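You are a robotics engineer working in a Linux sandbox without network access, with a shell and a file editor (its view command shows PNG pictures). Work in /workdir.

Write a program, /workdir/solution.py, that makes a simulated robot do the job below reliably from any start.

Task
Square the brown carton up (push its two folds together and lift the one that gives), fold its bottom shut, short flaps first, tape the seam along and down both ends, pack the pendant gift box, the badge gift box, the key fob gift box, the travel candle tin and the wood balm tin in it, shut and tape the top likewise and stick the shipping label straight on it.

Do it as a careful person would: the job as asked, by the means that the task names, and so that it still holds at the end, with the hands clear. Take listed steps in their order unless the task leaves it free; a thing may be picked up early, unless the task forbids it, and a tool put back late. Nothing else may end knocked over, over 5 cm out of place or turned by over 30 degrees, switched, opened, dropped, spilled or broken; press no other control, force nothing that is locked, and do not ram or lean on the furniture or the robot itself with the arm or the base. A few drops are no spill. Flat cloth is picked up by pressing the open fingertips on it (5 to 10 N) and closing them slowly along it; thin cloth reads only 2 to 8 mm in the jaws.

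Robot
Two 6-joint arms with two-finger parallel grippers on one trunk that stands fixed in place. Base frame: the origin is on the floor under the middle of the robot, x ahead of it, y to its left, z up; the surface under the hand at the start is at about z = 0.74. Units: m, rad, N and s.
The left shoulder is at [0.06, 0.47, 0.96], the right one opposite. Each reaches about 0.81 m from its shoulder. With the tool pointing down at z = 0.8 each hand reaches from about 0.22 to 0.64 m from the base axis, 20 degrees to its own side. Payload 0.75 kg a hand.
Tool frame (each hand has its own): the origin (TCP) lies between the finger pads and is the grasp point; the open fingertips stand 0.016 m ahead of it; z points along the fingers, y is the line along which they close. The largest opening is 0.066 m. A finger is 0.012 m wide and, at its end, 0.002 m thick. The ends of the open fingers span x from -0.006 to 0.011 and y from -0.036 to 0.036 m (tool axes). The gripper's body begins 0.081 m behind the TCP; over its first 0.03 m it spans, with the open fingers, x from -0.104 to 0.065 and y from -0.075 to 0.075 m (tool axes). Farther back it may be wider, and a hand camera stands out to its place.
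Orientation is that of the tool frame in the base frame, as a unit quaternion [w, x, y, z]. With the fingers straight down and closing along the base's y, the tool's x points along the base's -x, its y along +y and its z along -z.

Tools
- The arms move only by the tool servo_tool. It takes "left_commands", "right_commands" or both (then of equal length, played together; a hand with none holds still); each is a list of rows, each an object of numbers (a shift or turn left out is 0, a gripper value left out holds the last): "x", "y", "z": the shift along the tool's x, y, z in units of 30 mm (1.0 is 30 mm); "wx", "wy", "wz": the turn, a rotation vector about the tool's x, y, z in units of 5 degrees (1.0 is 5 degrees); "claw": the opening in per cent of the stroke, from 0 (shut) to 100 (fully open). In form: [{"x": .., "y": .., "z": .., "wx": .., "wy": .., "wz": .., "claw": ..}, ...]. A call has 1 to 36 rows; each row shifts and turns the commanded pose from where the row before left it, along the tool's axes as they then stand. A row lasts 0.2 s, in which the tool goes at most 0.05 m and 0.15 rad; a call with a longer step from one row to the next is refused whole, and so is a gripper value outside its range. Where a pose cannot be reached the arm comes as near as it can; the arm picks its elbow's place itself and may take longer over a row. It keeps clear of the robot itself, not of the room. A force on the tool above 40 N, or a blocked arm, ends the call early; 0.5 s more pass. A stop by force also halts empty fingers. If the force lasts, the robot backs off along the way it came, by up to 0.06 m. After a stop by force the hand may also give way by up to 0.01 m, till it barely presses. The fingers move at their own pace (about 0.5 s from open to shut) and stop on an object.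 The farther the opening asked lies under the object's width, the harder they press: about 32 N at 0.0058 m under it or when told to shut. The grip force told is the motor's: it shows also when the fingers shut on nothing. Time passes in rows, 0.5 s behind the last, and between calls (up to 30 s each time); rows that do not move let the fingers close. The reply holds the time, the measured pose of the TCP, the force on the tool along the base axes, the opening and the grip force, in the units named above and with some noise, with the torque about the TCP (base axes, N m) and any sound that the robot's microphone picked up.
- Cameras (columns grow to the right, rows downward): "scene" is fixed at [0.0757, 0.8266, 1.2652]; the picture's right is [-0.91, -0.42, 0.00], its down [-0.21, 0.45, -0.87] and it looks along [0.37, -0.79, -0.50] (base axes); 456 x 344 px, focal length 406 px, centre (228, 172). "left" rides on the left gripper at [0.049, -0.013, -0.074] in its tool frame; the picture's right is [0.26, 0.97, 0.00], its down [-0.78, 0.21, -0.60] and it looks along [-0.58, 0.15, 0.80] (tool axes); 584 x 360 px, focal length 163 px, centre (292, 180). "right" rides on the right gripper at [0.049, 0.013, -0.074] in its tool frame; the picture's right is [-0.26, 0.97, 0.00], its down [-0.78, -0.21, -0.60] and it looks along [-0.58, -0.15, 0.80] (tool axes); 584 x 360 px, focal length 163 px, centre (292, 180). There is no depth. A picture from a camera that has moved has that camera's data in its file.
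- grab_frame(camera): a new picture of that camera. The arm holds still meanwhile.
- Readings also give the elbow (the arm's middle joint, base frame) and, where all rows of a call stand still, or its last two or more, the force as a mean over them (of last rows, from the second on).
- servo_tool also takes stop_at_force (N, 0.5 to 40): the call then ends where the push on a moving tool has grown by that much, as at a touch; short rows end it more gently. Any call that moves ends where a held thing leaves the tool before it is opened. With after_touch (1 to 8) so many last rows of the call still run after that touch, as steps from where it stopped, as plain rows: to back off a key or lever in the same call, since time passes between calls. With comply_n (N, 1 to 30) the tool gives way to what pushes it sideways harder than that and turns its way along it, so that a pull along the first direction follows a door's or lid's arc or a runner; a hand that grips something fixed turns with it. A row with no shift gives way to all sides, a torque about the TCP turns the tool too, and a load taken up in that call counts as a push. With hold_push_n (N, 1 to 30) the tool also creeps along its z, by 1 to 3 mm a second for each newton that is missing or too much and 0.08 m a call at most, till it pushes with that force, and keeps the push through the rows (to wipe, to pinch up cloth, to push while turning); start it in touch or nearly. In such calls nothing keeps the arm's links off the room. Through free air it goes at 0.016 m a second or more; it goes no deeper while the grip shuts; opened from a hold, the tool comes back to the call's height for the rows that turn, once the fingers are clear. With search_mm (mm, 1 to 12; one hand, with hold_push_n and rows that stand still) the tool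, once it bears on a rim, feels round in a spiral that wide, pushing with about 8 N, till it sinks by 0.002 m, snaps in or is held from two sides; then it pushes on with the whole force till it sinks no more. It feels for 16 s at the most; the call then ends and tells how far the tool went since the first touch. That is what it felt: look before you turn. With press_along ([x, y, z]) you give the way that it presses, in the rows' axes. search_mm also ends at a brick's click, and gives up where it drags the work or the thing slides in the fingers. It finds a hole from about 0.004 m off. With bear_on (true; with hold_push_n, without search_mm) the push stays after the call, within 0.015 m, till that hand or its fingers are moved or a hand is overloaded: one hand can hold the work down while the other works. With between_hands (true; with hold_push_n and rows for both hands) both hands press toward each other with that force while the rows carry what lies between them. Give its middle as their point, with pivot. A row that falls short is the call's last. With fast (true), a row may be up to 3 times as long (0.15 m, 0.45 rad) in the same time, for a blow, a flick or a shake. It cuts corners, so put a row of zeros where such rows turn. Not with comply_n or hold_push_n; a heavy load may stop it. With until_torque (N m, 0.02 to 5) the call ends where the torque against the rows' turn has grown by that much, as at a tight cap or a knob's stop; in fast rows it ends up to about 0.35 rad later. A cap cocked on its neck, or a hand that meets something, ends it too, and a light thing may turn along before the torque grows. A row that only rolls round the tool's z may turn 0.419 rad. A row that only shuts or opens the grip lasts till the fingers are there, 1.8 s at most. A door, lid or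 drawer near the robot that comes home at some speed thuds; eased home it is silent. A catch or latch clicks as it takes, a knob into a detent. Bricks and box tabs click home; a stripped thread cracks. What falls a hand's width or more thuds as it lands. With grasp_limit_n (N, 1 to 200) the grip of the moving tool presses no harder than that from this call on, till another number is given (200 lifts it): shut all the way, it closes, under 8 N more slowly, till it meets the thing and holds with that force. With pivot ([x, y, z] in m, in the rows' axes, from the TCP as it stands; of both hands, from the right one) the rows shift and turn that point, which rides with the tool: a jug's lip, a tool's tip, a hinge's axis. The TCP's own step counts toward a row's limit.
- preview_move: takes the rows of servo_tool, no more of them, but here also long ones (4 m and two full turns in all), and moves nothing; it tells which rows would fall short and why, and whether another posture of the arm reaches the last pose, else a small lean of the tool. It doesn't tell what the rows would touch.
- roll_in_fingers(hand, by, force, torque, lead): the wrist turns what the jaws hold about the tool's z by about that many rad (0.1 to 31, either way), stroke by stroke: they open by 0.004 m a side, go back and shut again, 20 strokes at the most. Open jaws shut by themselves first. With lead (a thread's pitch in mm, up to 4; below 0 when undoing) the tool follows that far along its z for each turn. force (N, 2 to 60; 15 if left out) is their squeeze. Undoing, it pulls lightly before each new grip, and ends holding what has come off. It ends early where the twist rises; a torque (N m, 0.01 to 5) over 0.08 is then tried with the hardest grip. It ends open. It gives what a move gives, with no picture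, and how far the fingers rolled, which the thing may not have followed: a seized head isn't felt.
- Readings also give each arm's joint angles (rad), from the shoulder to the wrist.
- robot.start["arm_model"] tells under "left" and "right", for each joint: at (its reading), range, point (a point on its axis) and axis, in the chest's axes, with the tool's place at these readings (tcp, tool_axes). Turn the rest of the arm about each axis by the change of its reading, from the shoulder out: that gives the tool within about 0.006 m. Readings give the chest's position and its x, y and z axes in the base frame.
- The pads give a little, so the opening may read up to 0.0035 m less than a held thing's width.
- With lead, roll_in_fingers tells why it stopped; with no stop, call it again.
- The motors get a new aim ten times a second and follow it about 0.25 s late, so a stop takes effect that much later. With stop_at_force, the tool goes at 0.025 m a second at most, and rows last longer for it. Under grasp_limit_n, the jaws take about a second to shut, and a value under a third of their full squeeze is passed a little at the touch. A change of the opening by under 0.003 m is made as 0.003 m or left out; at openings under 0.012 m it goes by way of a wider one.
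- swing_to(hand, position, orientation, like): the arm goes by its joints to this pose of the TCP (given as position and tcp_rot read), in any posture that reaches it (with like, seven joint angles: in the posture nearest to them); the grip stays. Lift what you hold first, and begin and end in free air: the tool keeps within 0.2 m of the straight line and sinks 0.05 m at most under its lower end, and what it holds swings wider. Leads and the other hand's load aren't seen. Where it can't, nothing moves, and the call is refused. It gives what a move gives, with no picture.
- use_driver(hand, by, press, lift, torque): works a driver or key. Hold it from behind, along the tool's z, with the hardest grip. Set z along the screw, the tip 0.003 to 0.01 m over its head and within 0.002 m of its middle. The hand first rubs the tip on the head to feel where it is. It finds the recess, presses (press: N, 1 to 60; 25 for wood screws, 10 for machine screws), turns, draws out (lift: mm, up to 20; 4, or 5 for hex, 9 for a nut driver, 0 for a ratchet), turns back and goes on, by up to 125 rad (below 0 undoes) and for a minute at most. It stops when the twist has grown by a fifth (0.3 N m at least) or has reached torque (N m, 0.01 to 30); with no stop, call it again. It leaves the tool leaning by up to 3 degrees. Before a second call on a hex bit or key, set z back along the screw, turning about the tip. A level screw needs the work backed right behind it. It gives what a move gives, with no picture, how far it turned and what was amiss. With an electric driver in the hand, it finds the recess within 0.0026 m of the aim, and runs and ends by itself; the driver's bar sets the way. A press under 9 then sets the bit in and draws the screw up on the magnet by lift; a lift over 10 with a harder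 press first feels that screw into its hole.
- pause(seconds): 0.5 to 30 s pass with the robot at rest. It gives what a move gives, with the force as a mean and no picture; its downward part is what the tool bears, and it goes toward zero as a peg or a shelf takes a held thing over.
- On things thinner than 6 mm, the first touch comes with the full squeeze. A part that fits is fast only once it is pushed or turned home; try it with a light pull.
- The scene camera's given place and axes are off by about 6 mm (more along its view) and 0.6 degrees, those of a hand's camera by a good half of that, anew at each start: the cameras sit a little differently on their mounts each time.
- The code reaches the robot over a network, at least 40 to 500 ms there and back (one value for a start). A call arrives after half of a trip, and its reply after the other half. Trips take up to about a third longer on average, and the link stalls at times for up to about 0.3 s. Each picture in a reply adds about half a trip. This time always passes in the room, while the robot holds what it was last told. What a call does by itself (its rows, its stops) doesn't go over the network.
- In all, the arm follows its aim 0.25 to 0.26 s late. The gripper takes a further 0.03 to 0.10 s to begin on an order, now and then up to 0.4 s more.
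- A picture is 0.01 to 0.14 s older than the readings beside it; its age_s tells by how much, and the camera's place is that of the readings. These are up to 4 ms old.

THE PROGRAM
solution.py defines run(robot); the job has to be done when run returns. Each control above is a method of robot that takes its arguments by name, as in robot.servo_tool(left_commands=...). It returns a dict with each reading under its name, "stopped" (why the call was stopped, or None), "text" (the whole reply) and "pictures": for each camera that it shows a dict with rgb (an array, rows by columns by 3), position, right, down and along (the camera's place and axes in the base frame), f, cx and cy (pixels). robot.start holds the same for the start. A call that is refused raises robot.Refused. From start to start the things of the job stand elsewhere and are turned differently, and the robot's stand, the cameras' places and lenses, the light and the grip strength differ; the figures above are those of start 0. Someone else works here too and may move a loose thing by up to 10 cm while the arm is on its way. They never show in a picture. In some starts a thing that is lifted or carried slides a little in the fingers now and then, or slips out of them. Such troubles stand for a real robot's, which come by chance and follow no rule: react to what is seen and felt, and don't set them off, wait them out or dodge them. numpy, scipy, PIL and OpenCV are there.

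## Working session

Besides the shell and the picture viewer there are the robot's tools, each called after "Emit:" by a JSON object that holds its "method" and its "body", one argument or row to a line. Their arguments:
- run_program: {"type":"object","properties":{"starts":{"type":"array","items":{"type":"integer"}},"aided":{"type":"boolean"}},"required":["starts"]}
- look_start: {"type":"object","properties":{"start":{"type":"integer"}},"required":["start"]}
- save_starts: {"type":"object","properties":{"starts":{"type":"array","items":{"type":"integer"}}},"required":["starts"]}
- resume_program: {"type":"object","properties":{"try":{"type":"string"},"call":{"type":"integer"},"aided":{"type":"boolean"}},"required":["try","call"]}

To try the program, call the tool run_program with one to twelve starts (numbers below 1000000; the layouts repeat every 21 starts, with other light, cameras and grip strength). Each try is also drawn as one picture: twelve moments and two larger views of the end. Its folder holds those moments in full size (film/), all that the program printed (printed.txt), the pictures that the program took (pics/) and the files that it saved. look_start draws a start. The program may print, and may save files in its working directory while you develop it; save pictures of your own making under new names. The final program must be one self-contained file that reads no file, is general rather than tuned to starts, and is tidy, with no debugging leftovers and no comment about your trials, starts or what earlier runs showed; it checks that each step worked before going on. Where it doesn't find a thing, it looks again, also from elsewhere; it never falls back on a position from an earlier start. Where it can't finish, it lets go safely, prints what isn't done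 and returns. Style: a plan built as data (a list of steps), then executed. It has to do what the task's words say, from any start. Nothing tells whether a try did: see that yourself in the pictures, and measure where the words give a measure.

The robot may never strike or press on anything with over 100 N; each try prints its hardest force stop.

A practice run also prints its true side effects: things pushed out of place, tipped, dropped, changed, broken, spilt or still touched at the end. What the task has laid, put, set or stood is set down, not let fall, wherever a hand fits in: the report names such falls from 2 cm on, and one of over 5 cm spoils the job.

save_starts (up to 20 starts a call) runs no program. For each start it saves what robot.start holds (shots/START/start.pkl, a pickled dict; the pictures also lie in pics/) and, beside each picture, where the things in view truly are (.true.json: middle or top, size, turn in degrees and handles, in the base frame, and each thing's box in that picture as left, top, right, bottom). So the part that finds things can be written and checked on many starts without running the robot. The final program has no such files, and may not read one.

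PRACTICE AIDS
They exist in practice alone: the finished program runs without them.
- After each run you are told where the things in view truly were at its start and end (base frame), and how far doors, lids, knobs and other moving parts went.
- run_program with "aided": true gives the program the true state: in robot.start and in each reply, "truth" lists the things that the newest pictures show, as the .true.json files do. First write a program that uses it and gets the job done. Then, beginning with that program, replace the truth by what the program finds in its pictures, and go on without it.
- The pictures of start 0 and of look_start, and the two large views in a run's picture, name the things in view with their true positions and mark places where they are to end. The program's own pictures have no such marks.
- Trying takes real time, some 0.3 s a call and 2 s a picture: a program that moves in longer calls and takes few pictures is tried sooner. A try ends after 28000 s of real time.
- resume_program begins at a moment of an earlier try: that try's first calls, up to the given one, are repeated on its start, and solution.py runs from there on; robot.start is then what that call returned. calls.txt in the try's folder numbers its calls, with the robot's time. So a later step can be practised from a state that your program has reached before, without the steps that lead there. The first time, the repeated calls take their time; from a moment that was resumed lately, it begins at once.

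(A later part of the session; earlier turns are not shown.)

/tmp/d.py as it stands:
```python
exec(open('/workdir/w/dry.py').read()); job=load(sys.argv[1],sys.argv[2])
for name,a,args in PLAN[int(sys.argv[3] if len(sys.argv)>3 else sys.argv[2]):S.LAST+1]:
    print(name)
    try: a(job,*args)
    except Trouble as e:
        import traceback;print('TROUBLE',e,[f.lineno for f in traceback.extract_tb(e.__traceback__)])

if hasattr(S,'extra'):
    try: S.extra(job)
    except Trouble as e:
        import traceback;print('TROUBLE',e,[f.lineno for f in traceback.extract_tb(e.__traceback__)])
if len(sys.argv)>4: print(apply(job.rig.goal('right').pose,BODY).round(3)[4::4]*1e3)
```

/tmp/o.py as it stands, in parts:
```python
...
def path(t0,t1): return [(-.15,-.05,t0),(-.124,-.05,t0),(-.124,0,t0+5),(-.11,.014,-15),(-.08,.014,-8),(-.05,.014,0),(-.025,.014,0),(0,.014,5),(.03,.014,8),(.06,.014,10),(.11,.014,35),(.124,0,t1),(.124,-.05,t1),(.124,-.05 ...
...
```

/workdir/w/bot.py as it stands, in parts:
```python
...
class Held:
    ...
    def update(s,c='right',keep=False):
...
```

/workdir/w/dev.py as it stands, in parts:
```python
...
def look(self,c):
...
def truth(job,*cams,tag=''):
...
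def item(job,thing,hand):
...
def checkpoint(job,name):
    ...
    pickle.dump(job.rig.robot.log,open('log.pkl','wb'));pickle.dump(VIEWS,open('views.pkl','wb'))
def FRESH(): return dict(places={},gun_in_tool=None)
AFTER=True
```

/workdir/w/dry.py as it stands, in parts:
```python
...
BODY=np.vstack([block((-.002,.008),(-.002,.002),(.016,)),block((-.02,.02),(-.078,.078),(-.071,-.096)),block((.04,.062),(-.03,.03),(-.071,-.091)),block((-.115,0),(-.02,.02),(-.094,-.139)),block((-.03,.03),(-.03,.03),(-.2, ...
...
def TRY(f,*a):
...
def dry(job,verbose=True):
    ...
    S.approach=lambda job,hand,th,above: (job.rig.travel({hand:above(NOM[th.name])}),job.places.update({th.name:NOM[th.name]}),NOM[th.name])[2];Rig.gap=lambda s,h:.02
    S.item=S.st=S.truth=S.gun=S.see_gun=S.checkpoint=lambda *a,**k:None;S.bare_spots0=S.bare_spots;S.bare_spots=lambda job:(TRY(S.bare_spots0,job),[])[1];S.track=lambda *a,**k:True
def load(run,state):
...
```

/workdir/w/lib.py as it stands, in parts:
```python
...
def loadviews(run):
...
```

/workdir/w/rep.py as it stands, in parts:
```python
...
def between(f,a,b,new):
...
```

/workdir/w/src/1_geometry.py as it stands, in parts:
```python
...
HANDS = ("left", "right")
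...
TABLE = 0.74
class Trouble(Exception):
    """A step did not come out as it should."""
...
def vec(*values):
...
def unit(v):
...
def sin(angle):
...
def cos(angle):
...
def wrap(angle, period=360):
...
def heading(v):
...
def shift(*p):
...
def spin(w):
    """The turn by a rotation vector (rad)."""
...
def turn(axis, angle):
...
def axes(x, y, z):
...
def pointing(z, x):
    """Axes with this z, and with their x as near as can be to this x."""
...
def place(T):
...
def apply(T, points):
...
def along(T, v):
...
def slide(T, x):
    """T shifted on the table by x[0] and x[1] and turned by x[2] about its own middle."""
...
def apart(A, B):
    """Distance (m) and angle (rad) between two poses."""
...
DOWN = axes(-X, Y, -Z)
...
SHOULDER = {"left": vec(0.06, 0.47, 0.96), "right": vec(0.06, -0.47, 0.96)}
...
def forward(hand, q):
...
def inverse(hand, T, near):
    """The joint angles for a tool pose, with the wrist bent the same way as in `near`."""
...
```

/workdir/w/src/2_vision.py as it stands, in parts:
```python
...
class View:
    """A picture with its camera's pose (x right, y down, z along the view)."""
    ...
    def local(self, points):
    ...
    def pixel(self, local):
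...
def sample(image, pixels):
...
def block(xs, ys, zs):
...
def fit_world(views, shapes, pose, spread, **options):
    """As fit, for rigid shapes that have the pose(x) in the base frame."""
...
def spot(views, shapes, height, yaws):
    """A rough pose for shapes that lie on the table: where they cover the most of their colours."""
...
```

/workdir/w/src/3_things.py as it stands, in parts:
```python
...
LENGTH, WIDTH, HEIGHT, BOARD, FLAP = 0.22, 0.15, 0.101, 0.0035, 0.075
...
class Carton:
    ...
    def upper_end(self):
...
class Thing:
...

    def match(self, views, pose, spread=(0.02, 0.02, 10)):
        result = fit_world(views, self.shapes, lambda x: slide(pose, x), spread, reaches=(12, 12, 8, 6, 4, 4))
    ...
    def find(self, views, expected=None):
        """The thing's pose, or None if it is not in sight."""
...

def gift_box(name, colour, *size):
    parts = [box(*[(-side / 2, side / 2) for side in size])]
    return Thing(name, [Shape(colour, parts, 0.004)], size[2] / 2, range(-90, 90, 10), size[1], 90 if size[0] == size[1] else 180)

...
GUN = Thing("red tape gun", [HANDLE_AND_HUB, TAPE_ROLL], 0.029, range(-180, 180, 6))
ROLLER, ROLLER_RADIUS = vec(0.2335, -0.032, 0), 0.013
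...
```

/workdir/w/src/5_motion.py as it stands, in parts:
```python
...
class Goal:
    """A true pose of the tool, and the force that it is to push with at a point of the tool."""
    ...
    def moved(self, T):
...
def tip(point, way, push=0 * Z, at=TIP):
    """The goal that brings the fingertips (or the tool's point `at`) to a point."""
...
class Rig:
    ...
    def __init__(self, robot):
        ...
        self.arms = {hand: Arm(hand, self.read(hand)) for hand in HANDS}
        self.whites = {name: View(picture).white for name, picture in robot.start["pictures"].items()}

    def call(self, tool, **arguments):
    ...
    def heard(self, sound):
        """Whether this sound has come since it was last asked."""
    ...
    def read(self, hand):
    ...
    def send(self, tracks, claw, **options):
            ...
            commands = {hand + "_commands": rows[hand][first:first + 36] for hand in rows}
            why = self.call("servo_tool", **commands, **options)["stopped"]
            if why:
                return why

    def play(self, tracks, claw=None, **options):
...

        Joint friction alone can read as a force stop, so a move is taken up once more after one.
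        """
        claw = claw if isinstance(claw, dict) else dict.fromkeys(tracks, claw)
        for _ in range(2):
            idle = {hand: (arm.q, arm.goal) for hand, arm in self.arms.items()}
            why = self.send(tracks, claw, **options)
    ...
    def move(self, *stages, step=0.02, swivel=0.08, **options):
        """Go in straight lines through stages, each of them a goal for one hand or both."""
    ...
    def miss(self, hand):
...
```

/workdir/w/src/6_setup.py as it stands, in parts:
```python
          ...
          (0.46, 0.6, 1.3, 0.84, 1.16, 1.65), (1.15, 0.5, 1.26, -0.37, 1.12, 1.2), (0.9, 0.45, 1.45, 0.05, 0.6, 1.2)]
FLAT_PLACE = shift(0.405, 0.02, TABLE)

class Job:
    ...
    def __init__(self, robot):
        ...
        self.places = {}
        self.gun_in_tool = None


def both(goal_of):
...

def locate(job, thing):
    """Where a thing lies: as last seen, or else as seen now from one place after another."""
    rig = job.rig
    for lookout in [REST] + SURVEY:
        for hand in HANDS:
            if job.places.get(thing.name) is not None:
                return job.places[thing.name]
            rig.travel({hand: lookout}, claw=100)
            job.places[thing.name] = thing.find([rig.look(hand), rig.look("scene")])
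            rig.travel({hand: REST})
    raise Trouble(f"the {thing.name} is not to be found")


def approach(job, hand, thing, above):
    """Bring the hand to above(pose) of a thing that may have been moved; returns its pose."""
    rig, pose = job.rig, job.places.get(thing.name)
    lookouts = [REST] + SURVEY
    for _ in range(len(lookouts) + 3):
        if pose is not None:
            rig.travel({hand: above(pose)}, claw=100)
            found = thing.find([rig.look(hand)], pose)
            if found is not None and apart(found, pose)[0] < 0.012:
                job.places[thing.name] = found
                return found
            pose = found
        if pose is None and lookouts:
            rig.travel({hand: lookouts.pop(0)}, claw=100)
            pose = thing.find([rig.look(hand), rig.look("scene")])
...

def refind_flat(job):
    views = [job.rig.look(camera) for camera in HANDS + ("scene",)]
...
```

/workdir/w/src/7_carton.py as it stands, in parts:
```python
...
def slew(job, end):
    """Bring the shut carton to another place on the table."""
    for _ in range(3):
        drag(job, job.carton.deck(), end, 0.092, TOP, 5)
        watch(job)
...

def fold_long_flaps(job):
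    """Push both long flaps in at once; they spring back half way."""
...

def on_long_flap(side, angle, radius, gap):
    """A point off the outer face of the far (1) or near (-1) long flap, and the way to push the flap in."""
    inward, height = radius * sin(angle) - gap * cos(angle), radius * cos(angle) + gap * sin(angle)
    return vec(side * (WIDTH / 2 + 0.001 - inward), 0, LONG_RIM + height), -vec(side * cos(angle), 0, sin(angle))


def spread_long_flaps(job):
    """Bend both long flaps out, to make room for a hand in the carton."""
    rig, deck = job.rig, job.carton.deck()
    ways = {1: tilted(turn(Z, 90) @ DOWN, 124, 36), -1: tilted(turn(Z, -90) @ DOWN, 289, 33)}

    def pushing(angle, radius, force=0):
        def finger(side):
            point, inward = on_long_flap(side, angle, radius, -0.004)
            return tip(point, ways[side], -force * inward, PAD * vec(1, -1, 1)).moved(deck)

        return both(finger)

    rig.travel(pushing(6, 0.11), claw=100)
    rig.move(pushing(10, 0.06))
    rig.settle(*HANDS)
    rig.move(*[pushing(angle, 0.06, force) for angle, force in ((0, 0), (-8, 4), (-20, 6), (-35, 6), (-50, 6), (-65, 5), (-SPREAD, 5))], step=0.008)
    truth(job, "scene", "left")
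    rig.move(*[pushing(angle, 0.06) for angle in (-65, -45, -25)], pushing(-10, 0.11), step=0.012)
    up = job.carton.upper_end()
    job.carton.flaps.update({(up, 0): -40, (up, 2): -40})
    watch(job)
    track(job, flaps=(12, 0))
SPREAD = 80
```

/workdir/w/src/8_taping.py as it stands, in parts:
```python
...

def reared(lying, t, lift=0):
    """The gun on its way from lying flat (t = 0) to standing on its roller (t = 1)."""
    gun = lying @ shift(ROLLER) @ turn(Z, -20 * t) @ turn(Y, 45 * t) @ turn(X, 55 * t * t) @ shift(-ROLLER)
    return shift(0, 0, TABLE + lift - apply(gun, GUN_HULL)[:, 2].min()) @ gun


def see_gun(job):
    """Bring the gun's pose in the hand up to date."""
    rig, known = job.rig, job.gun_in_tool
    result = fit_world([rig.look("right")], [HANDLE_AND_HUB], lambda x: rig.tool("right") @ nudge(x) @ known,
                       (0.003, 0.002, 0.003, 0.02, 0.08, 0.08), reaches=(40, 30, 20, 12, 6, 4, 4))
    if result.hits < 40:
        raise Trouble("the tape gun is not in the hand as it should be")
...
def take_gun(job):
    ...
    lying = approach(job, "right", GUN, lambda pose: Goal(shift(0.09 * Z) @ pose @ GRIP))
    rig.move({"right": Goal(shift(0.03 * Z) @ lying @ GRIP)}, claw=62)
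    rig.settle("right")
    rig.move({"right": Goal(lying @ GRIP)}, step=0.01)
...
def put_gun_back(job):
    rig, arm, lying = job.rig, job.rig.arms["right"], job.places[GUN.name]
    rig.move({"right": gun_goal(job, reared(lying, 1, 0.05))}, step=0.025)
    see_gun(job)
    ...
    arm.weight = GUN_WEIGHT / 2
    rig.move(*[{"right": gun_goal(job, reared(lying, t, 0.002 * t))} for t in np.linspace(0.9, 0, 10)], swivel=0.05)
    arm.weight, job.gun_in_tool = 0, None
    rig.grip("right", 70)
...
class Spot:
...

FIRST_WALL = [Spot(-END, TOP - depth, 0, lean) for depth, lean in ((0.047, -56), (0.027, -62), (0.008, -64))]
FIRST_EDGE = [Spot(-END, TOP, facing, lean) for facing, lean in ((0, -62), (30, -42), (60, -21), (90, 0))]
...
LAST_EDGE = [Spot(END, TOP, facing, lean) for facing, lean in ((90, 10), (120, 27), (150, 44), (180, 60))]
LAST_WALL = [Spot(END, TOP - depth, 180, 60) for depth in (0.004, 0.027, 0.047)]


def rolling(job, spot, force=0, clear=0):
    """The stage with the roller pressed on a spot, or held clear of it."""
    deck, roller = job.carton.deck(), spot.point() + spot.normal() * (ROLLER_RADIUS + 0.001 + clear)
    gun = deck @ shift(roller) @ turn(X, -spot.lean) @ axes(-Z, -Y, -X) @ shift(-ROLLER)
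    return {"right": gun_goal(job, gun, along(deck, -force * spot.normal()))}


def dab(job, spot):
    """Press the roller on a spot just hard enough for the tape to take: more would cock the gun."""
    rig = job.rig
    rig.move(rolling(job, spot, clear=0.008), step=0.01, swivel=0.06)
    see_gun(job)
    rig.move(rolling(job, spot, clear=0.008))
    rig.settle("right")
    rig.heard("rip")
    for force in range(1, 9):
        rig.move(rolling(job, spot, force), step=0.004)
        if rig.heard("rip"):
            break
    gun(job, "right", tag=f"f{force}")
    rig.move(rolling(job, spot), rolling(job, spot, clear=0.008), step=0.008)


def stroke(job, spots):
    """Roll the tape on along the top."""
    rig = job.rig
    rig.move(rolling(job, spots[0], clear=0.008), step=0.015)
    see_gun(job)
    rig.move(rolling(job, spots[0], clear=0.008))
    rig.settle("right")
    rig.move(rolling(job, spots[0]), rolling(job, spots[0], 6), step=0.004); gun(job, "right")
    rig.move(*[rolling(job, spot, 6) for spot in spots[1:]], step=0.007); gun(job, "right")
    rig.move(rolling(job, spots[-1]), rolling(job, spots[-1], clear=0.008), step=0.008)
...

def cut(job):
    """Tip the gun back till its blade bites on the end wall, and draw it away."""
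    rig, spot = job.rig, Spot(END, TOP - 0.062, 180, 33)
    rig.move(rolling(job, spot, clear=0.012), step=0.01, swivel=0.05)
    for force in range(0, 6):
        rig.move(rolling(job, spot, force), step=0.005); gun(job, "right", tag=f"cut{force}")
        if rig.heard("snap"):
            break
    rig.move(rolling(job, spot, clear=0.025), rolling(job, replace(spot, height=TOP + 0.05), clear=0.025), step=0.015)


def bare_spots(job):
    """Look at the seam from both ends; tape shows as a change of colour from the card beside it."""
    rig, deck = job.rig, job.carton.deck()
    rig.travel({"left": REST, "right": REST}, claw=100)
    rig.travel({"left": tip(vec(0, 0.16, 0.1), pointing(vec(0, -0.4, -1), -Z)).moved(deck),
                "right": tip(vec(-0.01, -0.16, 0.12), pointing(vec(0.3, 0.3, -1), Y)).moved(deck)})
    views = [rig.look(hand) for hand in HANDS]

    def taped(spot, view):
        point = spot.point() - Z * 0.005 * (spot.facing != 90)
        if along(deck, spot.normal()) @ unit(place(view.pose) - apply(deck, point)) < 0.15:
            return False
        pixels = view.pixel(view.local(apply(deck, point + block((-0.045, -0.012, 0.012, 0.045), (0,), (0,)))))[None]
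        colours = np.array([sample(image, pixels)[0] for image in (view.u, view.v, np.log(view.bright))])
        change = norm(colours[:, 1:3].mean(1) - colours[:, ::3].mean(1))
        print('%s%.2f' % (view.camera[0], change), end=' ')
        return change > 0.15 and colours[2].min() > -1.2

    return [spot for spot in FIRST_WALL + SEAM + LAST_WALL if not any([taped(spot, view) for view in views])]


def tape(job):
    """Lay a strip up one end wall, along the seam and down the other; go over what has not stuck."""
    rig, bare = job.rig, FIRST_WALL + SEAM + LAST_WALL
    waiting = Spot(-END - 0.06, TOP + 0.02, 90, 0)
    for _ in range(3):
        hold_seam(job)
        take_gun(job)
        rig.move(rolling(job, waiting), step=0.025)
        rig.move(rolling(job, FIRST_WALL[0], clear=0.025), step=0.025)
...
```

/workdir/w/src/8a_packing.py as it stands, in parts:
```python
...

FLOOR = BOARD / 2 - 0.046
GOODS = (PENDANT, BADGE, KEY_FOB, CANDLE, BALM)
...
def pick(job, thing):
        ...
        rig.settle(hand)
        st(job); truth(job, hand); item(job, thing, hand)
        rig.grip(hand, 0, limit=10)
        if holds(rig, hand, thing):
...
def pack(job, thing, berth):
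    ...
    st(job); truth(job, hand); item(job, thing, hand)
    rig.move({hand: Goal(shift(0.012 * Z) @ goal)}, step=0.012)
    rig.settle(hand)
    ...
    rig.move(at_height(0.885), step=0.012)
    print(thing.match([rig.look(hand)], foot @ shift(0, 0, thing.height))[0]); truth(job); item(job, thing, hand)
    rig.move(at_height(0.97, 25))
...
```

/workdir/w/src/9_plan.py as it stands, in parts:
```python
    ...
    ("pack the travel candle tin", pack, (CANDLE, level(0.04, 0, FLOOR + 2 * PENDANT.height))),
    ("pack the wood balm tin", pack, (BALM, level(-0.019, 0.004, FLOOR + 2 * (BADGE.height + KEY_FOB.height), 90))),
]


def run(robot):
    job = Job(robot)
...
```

View /workdir/w/a.png

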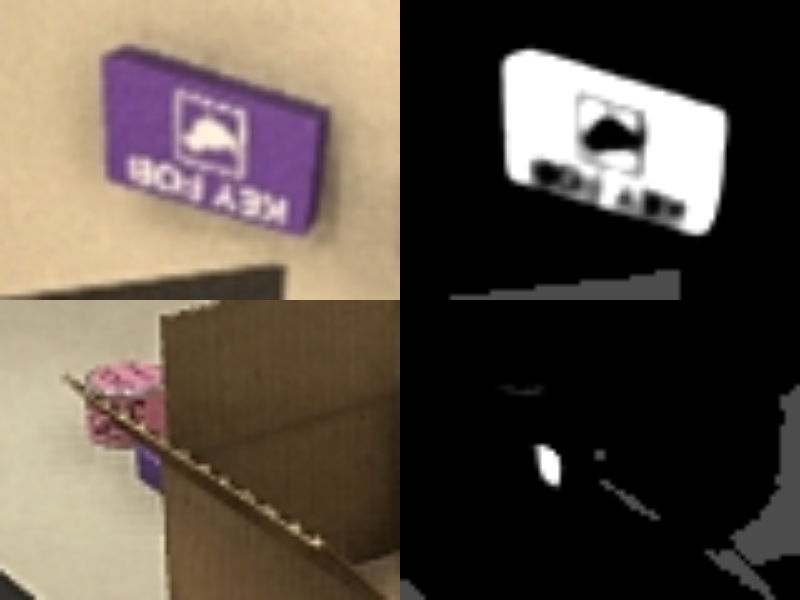

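```bash
cd /workdir; cat > /tmp/t.py <<'EOF'
exec(open('/workdir/w/lib.py').read())
import json
cases=[]
for s in range(21):
    st=pickle.load(open(f'/workdir/shots/{s}/start.pkl','rb'))
    for cam in ('left','right'):
        v=View(st['pictures'][cam]);v.camera=cam;v.n=f's{s}';v.truth={t['name']:t for t in json.load(open(f'/workdir/shots/{s}/pics/000_{cam}.true.json'))['things']};cases.append(v)
for r in ('049_start2','050_start3'):
    for v in loadviews(r)[:13]:
        if v.camera!='scene': v.n=r[-2:]+str(v.n);cases.append(v)
for th in GOODS:
    o=[];miss=[];bad=[]
    for v in cases:
        t=v.truth.get(th.name);p=th.find([v])
        if p is None:
            if t: miss.append(f'{v.n}{v.camera[0]}')
            continue
        if not t: bad.append(f'{v.n}{v.camera[0]}:ghost{(place(p)*1e3).round()}');continue
        e=norm(place(p)[:2]-t['centre'][:2])*1e3;y=abs(wrap(heading(p[:3,0])-t['yaw'],th.symmetry))*(th.symmetry>30)
        (o if e<25 and y<12 else bad).append(e if e<25 and y<12 else f'{v.n}{v.camera[0]}:{e:.0f}/{y:.0f}')
    print(th.name,len(o),'median %.1f'%np.median(o),'MISS',miss,'BAD',bad)
EOF
time python3 /tmp/t.py
```

```text
pendant gift box 29 median 11.7 MISS ['s7l', 's11r', 's12r', 's17l', 's20r', 't29l', 't215l', 't222r', 't228r', 't313l', 't315l', 't320r', 't322r', 't326r', 't328r'] BAD ['s0r:32/2', 's2r:36/1', 's4r:31/1', 's10l:33/4', 's10r:25/20', 's14r:30/7', 's15r:25/4', 's16l:35/8', 's16r:35/5', 's17r:48/1', 's18r:26/2', 's20l:25/6', 't25l:29/6', 't27l:44/7', 't211l:40/3', 't213l:56/8', 't218r:57/7', 't220r:28/3', 't224r:55/2', 't35l:7/87', 't37l:25/1', 't318r:34/9']
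badge gift box 25 median 13.2 MISS ['s7r', 's9r', 's10r', 's11r', 's12r', 's17r', 's20r', 't25l', 't29l', 't211l', 't215l', 't222r', 't224r', 't228r', 't35l', 't39l', 't311l', 't313l', 't315l', 't326r', 't328r'] BAD ['s0r:39/0', 's2r:39/1', 's4r:37/3', 's5r:26/3', 's10l:36/1', 's14r:35/1', 's15r:32/4', 's16l:40/6', 's16r:44/8', 's17l:26/10', 's18r:29/3', 't27l:55/18', 't213l:94/6', 't218r:63/16', 't226r:30/2', 't37l:33/2', 't318r:56/11', 't320r:29/21', 't322r:66/38', 't324r:45/11']
key fob gift box 40 median 13.9 MISS ['t213l', 't215l', 't222r', 't315l', 't328r'] BAD ['s0r:34/0', 's2r:36/1', 's4r:29/1', 's10l:31/4', 's12r:26/1', 's14r:35/4', 's15r:29/3', 's16l:29/6', 's16r:36/5', 's17r:43/6', 's18r:31/2', 's20r:27/3', 't25l:34/8', 't27l:42/6', 't211l:31/7', 't218r:63/1', 't224r:52/5', 't226r:32/1', 't39l:10/87', 't313l:43/0', 't322r:46/89']
travel candle tin 28 median 13.2 MISS ['s2r', 's12r', 't25l', 't27l', 't29l', 't211l', 't215l', 't218r', 't222r', 't224r', 't35l', 't37l', 't39l', 't311l', 't315l', 't318r', 't322r', 't324r', 't328r'] BAD ['s0r:49/0', 's5r:73/0', 's7r:33/0', 's8r:56/0', 's9r:65/0', 's10l:36/0', 's10r:46/0', 's11r:42/0', 's14r:74/0', 's15r:60/0', 's16l:38/0', 's16r:45/0', 's17r:84/0', 's18r:34/0', 's20r:71/0', 't213l:139/0', 't220r:54/0', 't226r:36/0', 't228r:76/0']
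wood balm tin 7 median 16.7 MISS ['s0l', 's1l', 's2l', 's2r', 's3l', 's3r', 's4l', 's5l', 's5r', 's6l', 's7l', 's8l', 's9l', 's10l', 's11l', 's12l', 's13l', 's13r', 's14l', 's15l', 's16l', 's16r', 's17l', 's17r', 's18l', 's18r', 's19l', 's20l', 't25l', 't27l', 't29l', 't211l', 't213l', 't218r', 't220r', 't222r', 't224r', 't228r', 't35l', 't311l', 't318r', 't320r', 't322r', 't324r', 't328r'] BAD ['s0r:48/0', 's1r:60/0', 's4r:73/0', 's6r:29/0', 's8r:67/0', 's9r:45/0', 's12r:29/0', 's14r:35/0', 's15r:41/0', 's19r:35/0', 's20r:29/0', 't215l:54/0', 't39l:41/0', 't326r:32/0']
real	0m16.025s
user	0m15.568s
sys	0m0.623s
```

```bash
cd /workdir; cat > /tmp/p.py <<'EOF'
import sys;sys.path.insert(0,'/workdir/w');from rep import *
between('3_','    def match(self','\n\ndef gift_box','''    def match(self, view, pose):
        """How well the thing fits the picture near this pose, from 0 to 1, and where it fits best."""
        result = fit_world([view], self.shapes, lambda x: slide(pose, x), (0.02, 0.02, 10), reaches=(12, 12, 8, 6, 4, 4))
        return result.share * (result.hits >= 12), slide(pose, result.x)

    def find(self, view, expected=None):
        """The thing's pose, or None if it is not in sight."""
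        share, pose = (0, None) if expected is None else self.match(view, expected)
        if share < 0.7:
            rough = spot([view], self.shapes, self.height, self.yaws)
            share, pose = max([(share, pose)] + [self.match(view, slide(rough, (0, 0, yaw))) for yaw in (0, 25, -25, 90)],
                              key=lambda pair: pair[0])
        return pose if share > 0.55 else None
''')
between('6_','def locate','def refind_flat','''def locate(job, thing):
    """Where a thing lies: as last seen, or else as seen now from one place after another."""
    rig = job.rig
    if job.places.get(thing.name) is not None:
        return job.places[thing.name]
    for lookout in LOOKOUTS:
        for hand in HANDS:
            rig.travel({hand: lookout}, claw=100)
            job.places[thing.name] = thing.find(rig.look(hand))
            rig.travel({hand: REST})
            if job.places[thing.name] is not None:
                return job.places[thing.name]
    raise Trouble(f"the {thing.name} is not to be found")


def approach(job, hand, thing, above):
    """Bring the hand to above(pose) of a thing that may have been moved; returns its pose."""
    for _ in range(6):
        pose = locate(job, thing)
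        job.rig.travel({hand: above(pose)}, claw=100)
        found = job.places[thing.name] = thing.find(job.rig.look(hand), pose)
        if found is not None and apart(found, pose)[0] < 0.012:
            return found
    raise Trouble(f"the {thing.name} is not where it is expected")


''')
rep('6_',"FLAT_PLACE =","LOOKOUTS = [REST, (0.3, 0.15, 1.4, 0.0, 1.5, 0.3), (0.7, 0.1, 1.5, 0.0, 1.45, -0.6), (-0.3, 0.0, 1.7, 0.0, 1.4, 0.6)]\nFLAT_PLACE =")
rep('8a',"FLOOR = BOARD / 2 - 0.046","FLOOR = -0.048","thing.match([rig.look(hand)]","thing.match(rig.look(hand)",
"    st(job); truth(job, hand); item(job, thing, hand)\n    rig.move({hand: Goal(shift(0.012","    rig.move({hand: Goal(shift(0.012","        st(job); truth(job, hand); item","        rig.look(hand); item","    st(job); truth(job, hand); item","    rig.look(hand); item","; truth(job); item","; item")
EOF
python3 /tmp/p.py; python3 -c "
exec(open('/workdir/w/lib.py').read())
for q in LOOKOUTS: T=forward('left',vec(*q));print(place(T),T[:3,2],T[:3,0])"; python3 w/mk.py 15 078 13 </dev/null
```

```text
[0.33 0.42 1.  ] [ 0. -0. -1.] [-1. -0. -0.]
[0.46 0.35 1.05] [ 0.09 -0.03 -1.  ] [-1.   -0.   -0.09]
[0.37 0.21 1.04] [ 0.07 -0.06 -1.  ] [-0.26  0.96 -0.08]
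[0.41 0.58 1.02] [ 0.04  0.01 -1.  ] [-0.62 -0.78 -0.03]
resume 078_start14 call 389
```

Emit:
{"method": "resume_program", "body": {
  "try": "078_start14",
  "call": 389,
  "aided": true
}}

```text
start 14: the program ran to its end; ended at 833 s after 81 calls; force stops 0; side effects: none; picture: runs/079_start14/film.png
truly, at the start (base frame, m): brown carton middle [0.425, 0.105, 0.742], turned -90.0 degrees; pendant gift box middle [0.31, 0.295, 0.753], turned -86.0 degrees; brown carton inside top [0.38, 0.105, 0.818], turned -90.0 degrees; badge gift box middle [0.315, 0.39, 0.756], turned -96.0 degrees; key fob gift box middle [0.395, 0.3, 0.751], turned -93.0 degrees; travel candle tin middle [0.405, 0.4, 0.759], turned -90.0 degrees; wood balm tin middle [0.435, -0.39, 0.752], turned -90.0 degrees; shipping label middle [0.54, 0.34, 0.815], turned -90.0 degrees; brown carton back bottom flap middle [0.336, -0.045, 0.751], turned to 0.0 degrees (shut 90.0, open 0.0); brown carton right bottom flap middle [0.34, -0.08, 0.744], turned to -0.0 degrees (shut 90.0, open 0.0); brown carton front bottom flap middle [0.336, 0.105, 0.742], turned to 0.0 degrees (shut 90.0, open 0.0); brown carton back wall middle [0.425, -0.045, 0.751], turned to 178.0 degrees (shut 90.0, open 0.0); brown carton left bottom flap middle [0.34, 0.14, 0.748], turned to 0.0 degrees (shut 90.0, open 0.0); brown carton left wall middle [0.425, 0.14, 0.748], turned to 2.0 degrees (shut 90.0, open 0.0); brown carton back top flap middle [0.514, -0.045, 0.751], turned to 0.0 degrees (shut 90.0, open 0.0); label feeder middle [0.566, 0.34, 0.777], turned -90.0 degrees
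truly, at the end (base frame, m): brown carton middle [0.438, 0.046, 0.792], turned -91.0 degrees; key fob gift box middle [0.333, 0.045, 0.787], turned 179.0 degrees; wood balm tin middle [0.34, 0.048, 0.81], turned -60.0 degrees; shipping label middle [0.54, 0.34, 0.815], turned -90.0 degrees; brown carton left top flap middle [0.363, 0.156, 0.877], turned to 0.0 degrees (shut 90.0, open 0.0); red tape gun middle [0.458, -0.281, 0.769], turned 14.0 degrees; brown carton left wall middle [0.363, 0.156, 0.792], turned to 87.5 degrees (shut 90.0, open 0.0); label feeder middle [0.566, 0.34, 0.777], turned -90.0 degrees; brown carton right top flap middle [0.359, -0.068, 0.877], turned to -0.0 degrees (shut 90.0, open 0.0); brown carton back top flap middle [0.259, 0.043, 0.872], turned to -41.7 degrees (shut 90.0, open 0.0); brown carton right wall middle [0.358, -0.068, 0.792], turned to 87.5 degrees (shut 90.0, open 0.0); brown carton front top flap middle [0.463, 0.045, 0.872], turned to -41.5 degrees (shut 90.0, open 0.0); brown carton back wall middle [0.284, 0.043, 0.792], turned to 92.5 degrees (shut 90.0, open 0.0)
truly, parts that move: brown carton back bottom flap turns from 90 (shut) to 0 (open) degrees: 0 at the start, 0 to 90.4 on the way, 90.3 at the end; brown carton right bottom flap turns from 90 (shut) to 0 (open) degrees: -0 at the start, -0 to 95.2 on the way, 91.9 at the end; brown carton front bottom flap turns from 90 (shut) to 0 (open) degrees: 0 at the start, 0 to 90.3 on the way, 90.2 at the end; brown carton back wall turns from 90 (shut) to 0 (open) degrees: 178 at the start, 92.5 to 178 on the way, 92.5 at the end; brown carton left bottom flap turns from 90 (shut) to 0 (open) degrees: 0 at the start, 0 to 95.6 on the way, 92.3 at the end;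 brown carton left wall turns from 90 (shut) to 0 (open) degrees: 2 at the start, 2 to 87.5 on the way, 87.5 at the end; brown carton back top flap turns from 90 (shut) to 0 (open) degrees: 0 at the start, -41.7 to 0 on the way, -41.7 at the end; brown carton right wall turns from 90 (shut) to 0 (open) degrees: 87.4 at the start, 87.4 to 87.5 on the way, 87.5 at the end
     I key fob  at 395,300,751 yaw -93.0 tilt 0 in carton 32,256,-41 in hand -0,1,0
     I key fob  at 334,45,787 yaw 179.0 tilt 0 in carton -27,1,-5 in hand -3,1,2
1.0666666666666667
     I key fob  at 333,45,787 yaw 179.0 tilt 0 in carton -28,1,-5 in hand -1,2,-85
[13] pack the key fob gift box: done, call 411, t 734.5
   >> 411  c [360.9  44.3 792.2] yaw -0.2 est-true [-1.5  0.9  0.5] -0.4 sq 87.3 wall 87.5 ft -42 bb 90 fb 90 bt -42
     I travel c at 405,400,759 yaw -90.0 tilt 0 in carton 43,356,-33 in hand 3,2,1
     I travel c at 402,44,790 yaw -31.0 tilt 0 in carton 41,-0,-2 in hand 2,-1,3
1.3
     I travel c at 402,44,789 yaw -31.0 tilt 0 in carton 41,-0,-3 in hand 3,0,-92
[14] pack the travel candle tin: done, call 440, t 782.8
   >> 440  c [361.2  45.  792.3] yaw -0.8 est-true [-1.8  0.2  0.4] 0.2 sq 87.3 wall 87.5 ft -42 rb 92 fb 90 lb 92
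     I wood bal at 435,-390,752 yaw -90.0 tilt 0 in carton 79,-434,-40 in hand -5,1,-0
     I wood bal at 341,48,810 yaw -60.0 tilt 1 in carton -20,3,18 in hand -2,-2,1
1.0
     I wood bal at 340,48,810 yaw -60.0 tilt 0 in carton -21,3,18 in hand -1,0,-63
[15] pack the wood balm tin: done, call 470, t 832.5
   >> 470  c [360.9  44.3 792.2] yaw -0.4 est-true [-1.5  0.9  0.6] -0.1 sq 87.3 wall 87.5 ft -42 bb 90 bt -42 lb 92
```

```bash
cd /workdir; cat > /tmp/p.py <<'EOF'
import sys;sys.path.insert(0,'/workdir/w');from rep import *
between('7_','def fold_long_flaps','def spread_long_flaps','''def on_long_flap(side, angle, radius, gap):
    """A point off the outer face of the far (1) or near (-1) long flap."""
    inward, height = radius * sin(angle) - gap * cos(angle), radius * cos(angle) + gap * sin(angle)
    return vec(side * (WIDTH / 2 + 0.001 - inward), 0, LONG_RIM + height)


def fold_long_flaps(job):
    """Push both long flaps in at once; they spring back half way."""
    rig, deck, up = job.rig, job.carton.deck(), job.carton.upper_end()
    ways = {1: tilted(DOWN, 52, 50), -1: tilted(DOWN, 210, 42)}
    start = max(job.carton.flaps.get((up, wall), 0) for wall in (0, 2))

    def pushing(angle, force=0, out=0):
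        radius, slope = np.interp(angle, (-45, 0, 35, 90), (0.068, 0.064, 0.063, 0.056)) + out, max(angle, 0)
        return both(lambda s: tip(on_long_flap(s, angle, radius, 0.004), ways[s],
                                  -force * vec(s * cos(slope), 0, sin(slope))).moved(deck))

    def bending(angle):
        return pushing(angle, min(0.55 * (angle - start + 2), np.interp(angle, (25, 65, 90), (7, 4, 5))))

    rig.travel(pushing(start / 2 - 12, out=0.075), pushing(start - 14, out=0.035), claw=0)
    rig.move(pushing(start - 10))
    rig.settle(*HANDS)
    rig.move(*map(bending, np.linspace(start - 2, 35, 8)), step=0.008)
    truth(job, "scene")
    rig.move(*map(bending, (50, 65, 80, 90)), pushing(90, 10), step=0.008)
    rig.move(pushing(80), pushing(60), pushing(40, out=0.007), pushing(25, out=0.037), step=0.012)
    job.carton.flaps.update({(up, 0): 49, (up, 2): 49})
    watch(job)
    track(job, squared=2, flaps=(8, 0))


''')
between('7_','        def finger(side)','    rig.travel(pushing(6','''        return both(lambda s: tip(on_long_flap(s, angle, radius, -0.004), ways[s],
                                  force * vec(s * cos(angle), 0, sin(angle)), PAD * vec(1, -1, 1)).moved(deck))

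''')
rep('7_','    truth(job, "scene", "left")\n','','SPREAD = 80\n','','(-SPREAD, 5)','(-80, 5)')
rep('9_',"height), 90))),\n",'''height), 90))),
    ("fold the top's short flaps", fold_short_flaps, (level(0.425, -0.075, SEATED, 46),)),
    ("fold the top's long flaps", fold_long_flaps, ()),
    ("tape the top", tape, ()),
''')
EOF
python3 /tmp/p.py; python3 w/mk.py 18 079 16 </dev/null; SKIP="box tin" python3 /tmp/d.py 079 16 | cut -c1-220
```

```text
resume 079_start14 call 470
fold the top's short flaps
  line [1071] right 1 rows to [ 496.7 -140.1  821. ] q [0.59, 0.87, 1.01, 0.18, 1.31, -0.27] reach 0.557 phantom 31
  line [1072] right 5 rows to [ 499.  -142.3  885.1] q [0.51, 0.86, 0.83, 0.37, 1.56, -0.32] reach 0.575 phantom 39
  line [1073] right 11 rows to [ 486.2 -145.   959.4] q [0.65, 0.25, 1.74, -0.02, 0.45, 0.01] reach 0.562 phantom 33
fold the top's long flaps
  line [1104] hands 0.031
  line [1105] hands 0.032
tape the top
  line [1319, 1163] right 3 rows to [ 406.8 -303.6  794. ] q [0.59, 0.31, 2.38, -1.89, 0.3, -0.81] gun@2:0 gun r@0:6
  line [1319, 1165] right 4 rows to [ 406.8 -303.6  764. ] q [0.59, 0.42, 2.37, -2.17, 0.34, -0.52] gun@2:0 gun r@0:6
  line [1319, 1167, 763] right 1 rows to [ 406.8 -303.6  764. ] q [0.59, 0.42, 2.37, -2.17, 0.34, -0.52] gun@0:-15 gun r@0:6
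  line [1319, 1173] right 34 rows to [ 488.8 -268.5  911.9] q [0.2, 0.28, 1.9, 0.96, 0.77, -2.69] gun@2:-14 gun r@0:-1
  line [1332, 1226] right 3 rows to [229.5 120.8 918. ] q [1.6, 0.89, 1.12, -1.39, 1.25, 0.82] slab 0.863
  line [1332, 1228] right 1 rows to [229.5 120.8 918. ] q [1.6, 0.89, 1.12, -1.39, 1.25, 0.82] slab 0.863
  line [1332, 1232] right 3 rows to [235.2 115.2 918. ] q [1.59, 0.87, 1.16, -1.4, 1.23, 0.84] slab 0.863
  line [1332, 1236] right 2 rows to [229.5 120.8 918. ] q [1.6, 0.89, 1.12, -1.39, 1.25, 0.82] slab 0.863
  line [1338, 1185] right 34 rows to [ 406.8 -303.6  764. ] q [0.59, 0.42, 2.37, -2.17, 0.34, -0.52] gun@0:-15 gun r@0:-1
  line [1338, 1187, 763] right 1 rows to [ 406.8 -303.6  764. ] q [0.59, 0.42, 2.37, -2.17, 0.34, -0.52] gun@2:3 gun r@0:7
  line [1338, 1188, 782] right 5 rows to [ 396.8 -303.6  854. ] q [0.61, 0.09, 2.39, -1.18, 0.32, -1.53] gun@2:3
```

```bash
cd /workdir; python3 w/mk.py 17 079 16 </dev/null
```

```text
resume 079_start14 call 470
```

Emit:
{"method": "resume_program", "body": {
  "try": "079_start14",
  "call": 470,
  "aided": true
}}

```text
start 14: the program ran to its end; ended at 892 s after 28 calls; force stops 0; side effects: none; picture: runs/080_start14/film.png
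truly, at the start (base frame, m): brown carton middle [0.425, 0.105, 0.742], turned -90.0 degrees; pendant gift box middle [0.31, 0.295, 0.753], turned -86.0 degrees; brown carton inside top [0.38, 0.105, 0.818], turned -90.0 degrees; badge gift box middle [0.315, 0.39, 0.756], turned -96.0 degrees; key fob gift box middle [0.395, 0.3, 0.751], turned -93.0 degrees; travel candle tin middle [0.405, 0.4, 0.759], turned -90.0 degrees; wood balm tin middle [0.435, -0.39, 0.752], turned -90.0 degrees; shipping label middle [0.54, 0.34, 0.815], turned -90.0 degrees; brown carton back bottom flap middle [0.336, -0.045, 0.751], turned to 0.0 degrees (shut 90.0, open 0.0); brown carton right bottom flap middle [0.34, -0.08, 0.744], turned to -0.0 degrees (shut 90.0, open 0.0); brown carton front bottom flap middle [0.336, 0.105, 0.742], turned to 0.0 degrees (shut 90.0, open 0.0); brown carton back wall middle [0.425, -0.045, 0.751], turned to 178.0 degrees (shut 90.0, open 0.0); brown carton left bottom flap middle [0.34, 0.14, 0.748], turned to 0.0 degrees (shut 90.0, open 0.0); brown carton left wall middle [0.425, 0.14, 0.748], turned to 2.0 degrees (shut 90.0, open 0.0); brown carton back top flap middle [0.514, -0.045, 0.751], turned to 0.0 degrees (shut 90.0, open 0.0); label feeder middle [0.566, 0.34, 0.777], turned -90.0 degrees
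truly, at the end (base frame, m): brown carton middle [0.471, -0.023, 0.792], turned -45.0 degrees; key fob gift box middle [0.401, -0.101, 0.787], turned -134.0 degrees; travel candle tin middle [0.45, -0.052, 0.789], turned 16.0 degrees; wood balm tin middle [0.403, -0.093, 0.81], turned -14.0 degrees; shipping label middle [0.54, 0.34, 0.815], turned -90.0 degrees; brown carton back top flap middle [0.388, -0.117, 0.869], turned to 46.6 degrees (shut 90.0, open 0.0); brown carton right top flap middle [0.471, -0.133, 0.836], turned to 94.1 degrees (shut 90.0, open 0.0); brown carton back wall middle [0.368, -0.137, 0.792], turned to 92.5 degrees (shut 90.0, open 0.0); brown carton left top flap middle [0.368, -0.027, 0.836], turned to 94.6 degrees (shut 90.0, open 0.0); brown carton front top flap middle [0.452, -0.043, 0.869], turned to 46.6 degrees (shut 90.0, open 0.0); brown carton left wall middle [0.34, -0.002, 0.792], turned to 87.5 degrees (shut 90.0, open 0.0); red tape gun middle [0.458, -0.281, 0.769], turned 14.0 degrees; brown carton right wall middle [0.499, -0.159, 0.792], turned to 87.5 degrees (shut 90.0, open 0.0); brown carton right bottom flap middle [0.471, -0.133, 0.747], turned to 91.9 degrees (shut 90.0, open 0.0); label feeder middle [0.566, 0.34, 0.777], turned -90.0 degrees
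truly, parts that move: brown carton back bottom flap turns from 90 (shut) to 0 (open) degrees: 0 at the start, 0 to 90.3 on the way, 90.3 at the end; brown carton right bottom flap turns from 90 (shut) to 0 (open) degrees: -0 at the start, -0 to 92 on the way, 91.9 at the end; brown carton front bottom flap turns from 90 (shut) to 0 (open) degrees: 0 at the start, 0 to 90.2 on the way, 90.2 at the end; brown carton back wall turns from 90 (shut) to 0 (open) degrees: 178 at the start, 92.5 to 178 on the way, 92.5 at the end; brown carton left bottom flap turns from 90 (shut) to 0 (open) degrees: 0 at the start, 0 to 92.3 on the way, 92.2 at the end; brown carton left wall turns from 90 (shut) to 0 (open) degrees: 2 at the start, 2 to 87.5 on the way, 87.5 at the end; brown carton back top flap turns from 90 (shut) to 0 (open) degrees: 0 at the start, -41.7 to 90.4 on the way, 46.6 at the end; brown carton right top flap turns from 90 (shut) to 0 (open) degrees: -0 at the start, -0 to 172 on the way, 94.1 at the end
      match [ 0.4  1.2 -1.7  0.9] [-48, 98, -40, 98] [0. 0. 0. 0.] 569 0.89
[16] fold the top's short flaps: done, call 487, t 867.5
   >> 487  c [424.9 -75.4 792.3] yaw 44.9 est-true [1.4 1.9 0.5] -0.7 sq 88.2 wall 87.5 lt 95 rt 94 ft -41 bt -42 lb 92 rb 92 fb 90
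   >> 492  c [419.4 -80.  792.3] yaw 46.1 est-true [8.5 1.1 0.5] -1.8 sq 88.2 wall 87.5 lt 95 rt 94 ft 39 bt 39 lb 92 rb 92 fb 90
      match [-6.2 -2.7  1.2 -0.7] [49, 98, 47, 98] [2.7 0.  1.3 0. ] 599 0.89
[17] fold the top's long flaps: done, call 498, t 889.7
   >> 498  c [419.4 -79.9 792.3] yaw 46.2 est-true [2.2 2.7 0.5] -0.7 sq 87.6 wall 87.5 lt 95 rt 94 ft 47 bt 47 lb 92 rb 92 fb 90
```

```bash
cd /workdir; grep -h -i "reach\|TEXT" runs/0[4-7]*/printed.txt | cut -c1-330 | sort | uniq | head -12
```

```text
    # 499 TEXT right hand out of reach, approached as far as the arm can: row 34 (row 34: the arm can't take that pose from this posture; short by 0.006 m and 0.035 rad)
l0.36 r0.40 l0.34 r0.36 l0.36 r0.37 l0.37 rnan l0.44 rnan l0.46 rnan l0.51 rnan l0.57 rnan l0.55 rnan l0.59 rnan l0.64 rnan l0.52 l0.50 l0.05     # 382 TEXT right hand out of reach, approached as far as the arm can: row 3 (row 3: the arm can't take that pose from this posture; short by 0.006 m and 0.035 rad)
```

```bash
cd /workdir; cat > /tmp/p.py <<'EOF'
import sys;sys.path.insert(0,'/workdir/w');from rep import *
rep('5_','''            why = self.call("servo_tool", **commands, **options)["stopped"]
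            if why:
                return why
''','''            reply = self.call("servo_tool", **commands, **options)
            if reply["stopped"] or "out of reach" in reply["text"]:
                return reply["stopped"] or "a pose is out of reach"
''',"for _ in range(2):\n            idle","for _ in range(3):\n            idle","is taken up once more after one","is taken up again after one")
rep('6_',"        self.gun_in_tool = None\n","        self.gun_home = self.gun_in_tool = None\n")
rep('dev.py',"gun_in_tool=None)","gun_in_tool=None,gun_home=None)")
between('8_','def reared','def see_gun','''def reared(lying, t, lift=0):
    """The gun on its way from lying flat (t = 0) to standing on its roller (t = 1).

    It first swings to the right of the forearm's line, to keep the wrist from passing through straight.
    """
    swing = np.clip(heading(place(lying) - SHOULDER["right"]) - 45 - heading(lying[:3, 0]), -60, -10)
    gun = (lying @ shift(ROLLER) @ turn(Z, swing * min(1, 1.5 * t)) @ turn(Y, 45 * t) @ turn(X, 55 * t ** 2.5)
           @ shift(-ROLLER))
    return shift(0, 0, TABLE + lift - apply(gun, GUN_HULL)[:, 2].min()) @ gun


''')
rep('8_',"    rig.move({\"right\": Goal(shift(0.03 * Z) @ lying @ GRIP)}, claw=62)\n","    if job.gun_home is None or apart(lying, job.gun_home)[0] > 0.03:\n        job.gun_home = lying\n    rig.move({\"right\": Goal(shift(0.03 * Z) @ lying @ GRIP)}, claw=62)\n",
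"job.places[GUN.name]\n","job.gun_home\n",
'''for t in np.linspace(0.9, 0, 10)], swivel=0.05)
''','''for t in np.linspace(0.9, 0.1, 9)], swivel=0.05)
    see_gun(job)
    rig.move({"right": gun_goal(job, lying)}, swivel=0.05)
''',"((0.047, -56), (0.027, -62), (0.008, -64))","((0.044, -56), (0.025, -62), (0.007, -64))","(0.004, 0.027, 0.047)","(0.005, 0.025, 0.044)")
between('8_','def rolling','def stroke','''def rolling(job, spot, force=0, clear=0):
    """The stage with the roller pressed on a spot, or held clear of it.

    A gun that has cocked in the jaws is left so, and only its roller is brought to the spot.
    """
    deck, roller = job.carton.deck(), spot.point() + spot.normal() * (ROLLER_RADIUS + 0.001 + clear)
    cocked = spin(-Z * np.arcsin(job.gun_in_tool[1, 0]))
    gun = deck @ shift(roller) @ turn(X, -spot.lean) @ axes(-Z, -Y, -X) @ cocked @ shift(-ROLLER)
    return {"right": gun_goal(job, gun, along(deck, -force * spot.normal()))}


def dab(job, spot):
    """Press the roller on a spot till the tape is heard to run, and no harder."""
    rig = job.rig
    rig.move(rolling(job, spot, clear=0.008), step=0.01, swivel=0.06)
    see_gun(job)
    rig.move(rolling(job, spot, clear=0.008))
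    rig.settle("right")
    rig.heard("rip")
    gap = rig.gap("right")
    for force in range(1, 10):
        rig.move(rolling(job, spot, force), step=0.004)
        if rig.heard("rip"):
            break
        if abs(rig.gap("right") - gap) > 0.0002:
            gap = rig.gap("right")
            see_gun(job); gun(job, tag=f"  c{force}")
    gun(job, "right", tag=f"f{force}")
    rig.move(rolling(job, spot), rolling(job, spot, clear=0.008), step=0.008)


''')
between('8_','def cut',None,'''def cut(job):
    """Tip the gun back, so that the tape lies over the blade, and draw it away till the tape parts."""
    rig, spot = job.rig, Spot(END, TOP - 0.05, 180, 35)
    rig.heard("snap")
    rig.move(rolling(job, spot, clear=0.025), step=0.01, swivel=0.05)
    for height in (0.05, 0.08, 0.11):
        rig.move(rolling(job, replace(spot, height=TOP + height), clear=0.025), step=0.015)
        if rig.heard("snap"):
            return


def lay_strip(job):
    """Lay a strip up one end wall, along the seam and down the other."""
    rig, waiting = job.rig, Spot(-END - 0.06, TOP + 0.02, 90, 0)
    hold_seam(job)
    take_gun(job)
    rig.move(rolling(job, waiting), step=0.025)
    rig.move(rolling(job, FIRST_WALL[0], clear=0.025), step=0.025)
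    for spot in FIRST_WALL:
        dab(job, spot)
    rig.move(*[rolling(job, spot, clear=0.01) for spot in FIRST_EDGE], swivel=0.06)
    stroke(job, SEAM[:6])
    hold_flap(job)
    stroke(job, SEAM[4:])
    rig.move(*[rolling(job, spot, clear=0.01) for spot in LAST_EDGE], swivel=0.06)
    checkpoint(job, 'last')
    for spot in LAST_WALL:
        dab(job, spot)
    cut(job)
    rig.nudge(left=Z * 0.001)
    rig.nudge(left=vec(0, 0.1, 0.06))
    rig.travel({"left": REST})
    rig.move(rolling(job, SEAM[5], clear=0.04), rolling(job, waiting), step=0.025)
    put_gun_back(job)
    rig.travel({"right": REST}, claw=100)


def is_taped(job):
    """Look at the seam from both ends; tape shows as a change of colour from the card beside it."""
    watch(job)
    track(job, flaps=(5, 0))
    rig, deck = job.rig, job.carton.deck()
    rig.travel({"left": tip(vec(0, 0.16, 0.1), pointing(vec(0, -0.4, -1), -Z)).moved(deck),
                "right": tip(vec(0, -0.17, 0.1), pointing(vec(0.5, 0.5, -1), -Z)).moved(deck)})
    views = [rig.look(hand) for hand in HANDS]
    watch(job)

    def taped(spot, view):
        point = spot.point() - Z * 0.006 * (spot.facing != 90)
        if along(deck, spot.normal()) @ unit(place(view.pose) - apply(deck, point)) < 0.15:
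            return False
        pixels = view.pixel(view.local(apply(deck, point + block((-0.045, -0.012, 0.012, 0.045), (0,), (0,)))))[None]
        colours = np.array([sample(image, pixels)[0] for image in (view.u, view.v, np.log(view.bright))])
        change = norm(colours[:, 1:3].mean(1) - colours[:, ::3].mean(1))
        print('%s%.2f' % (view.camera[0], change), end=' ')
        return change > 0.15 and colours[2].min() > -1.2

    return all([any([taped(spot, view) for view in views]) for spot in FIRST_WALL + SEAM + LAST_WALL])


def tape(job):
    for _ in range(3):
        lay_strip(job)
        if is_taped(job):
            return
        raise Trouble('dev')
    raise Trouble("the tape does not stick all the way")
''')
rep('dry.py',"S.bare_spots0=S.bare_spots;S.bare_spots=lambda job:(TRY(S.bare_spots0,job),[])[1];","S.is_taped0=S.is_taped;S.is_taped=lambda job:(TRY(S.is_taped0,job),True)[1];")
EOF
python3 /tmp/p.py; cat > /tmp/t.py <<'EOF'
exec(open('/workdir/w/lib.py').read())
for x,y,yaw in((.357,-.308,5),(.407,-.308,5),(.364,-.318,14),(.357,-.308,-5),(.3,-.38,5),(.42,-.39,5),(.3,-.25,5),(.45,-.3,20),(.357,-.40,5)):
    L=shift(x,y,.769)@turn(Z,yaw);Q=[inverse('right',shift(0,0,h)@L@GRIP,REST) for h in(.09,.05,.02)]+[inverse('right',reared(L,t)@GRIP,REST) for t in np.linspace(0,1,41)];Q=np.array(Q)
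    print(x,y,yaw,'q5 grip %.2f min %.2f'%(Q[3,4],Q[:,4].min()),'end',Q[-1],'max|q6| %.2f |q4| %.2f'%(abs(Q[:,5]).max(),abs(Q[:,3]).max()),'low',min(apply(forward('right',q),BODY[4:])[:,2].min() for q in Q).round(3))
EOF
python3 /tmp/t.py
```

```text
0.357 -0.308 5 q5 grip 0.34 min 0.28 end [ 0.21  0.28  1.9   0.97  0.74 -2.68] max|q6| 2.68 |q4| 2.17 low 0.775
0.407 -0.308 5 q5 grip 0.26 min 0.24 end [ 0.21  0.41  1.69  0.9   0.75 -2.53] max|q6| 2.53 |q4| 2.03 low 0.775
0.364 -0.318 14 q5 grip 0.29 min 0.17 end [ 0.29  0.31  1.86  0.96  0.67 -2.57] max|q6| 2.57 |q4| 2.58 low 0.775
0.357 -0.308 -5 q5 grip 0.40 min 0.35 end [ 0.1   0.25  1.95  0.97  0.8  -2.77] max|q6| 2.77 |q4| 1.86 low 0.775
0.3 -0.38 5 q5 grip 0.48 min 0.21 end [ 0.09  0.09  2.19  1.07  0.67 -2.78] max|q6| 2.78 |q4| 2.69 low 0.775
0.42 -0.39 5 q5 grip 0.22 min 0.10 end [ 0.1   0.4   1.71  0.89  0.67 -2.45] max|q6| 2.45 |q4| 2.70 low 0.775
0.3 -0.25 5 q5 grip 0.44 min 0.37 end [ 0.31  0.2   2.03  1.    0.78 -2.79] max|q6| 2.79 |q4| 1.81 low 0.775
0.45 -0.3 20 q5 grip 0.08 min 0.05 end [ 0.34  0.58  1.41  0.77  0.72 -2.26] max|q6| 2.86 |q4| 2.61 low 0.775
0.357 -0.4 5 q5 grip 0.36 min 0.11 end [ 0.08  0.23  1.99  1.01  0.63 -2.62] max|q6| 2.62 |q4| 2.84 low 0.775
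```

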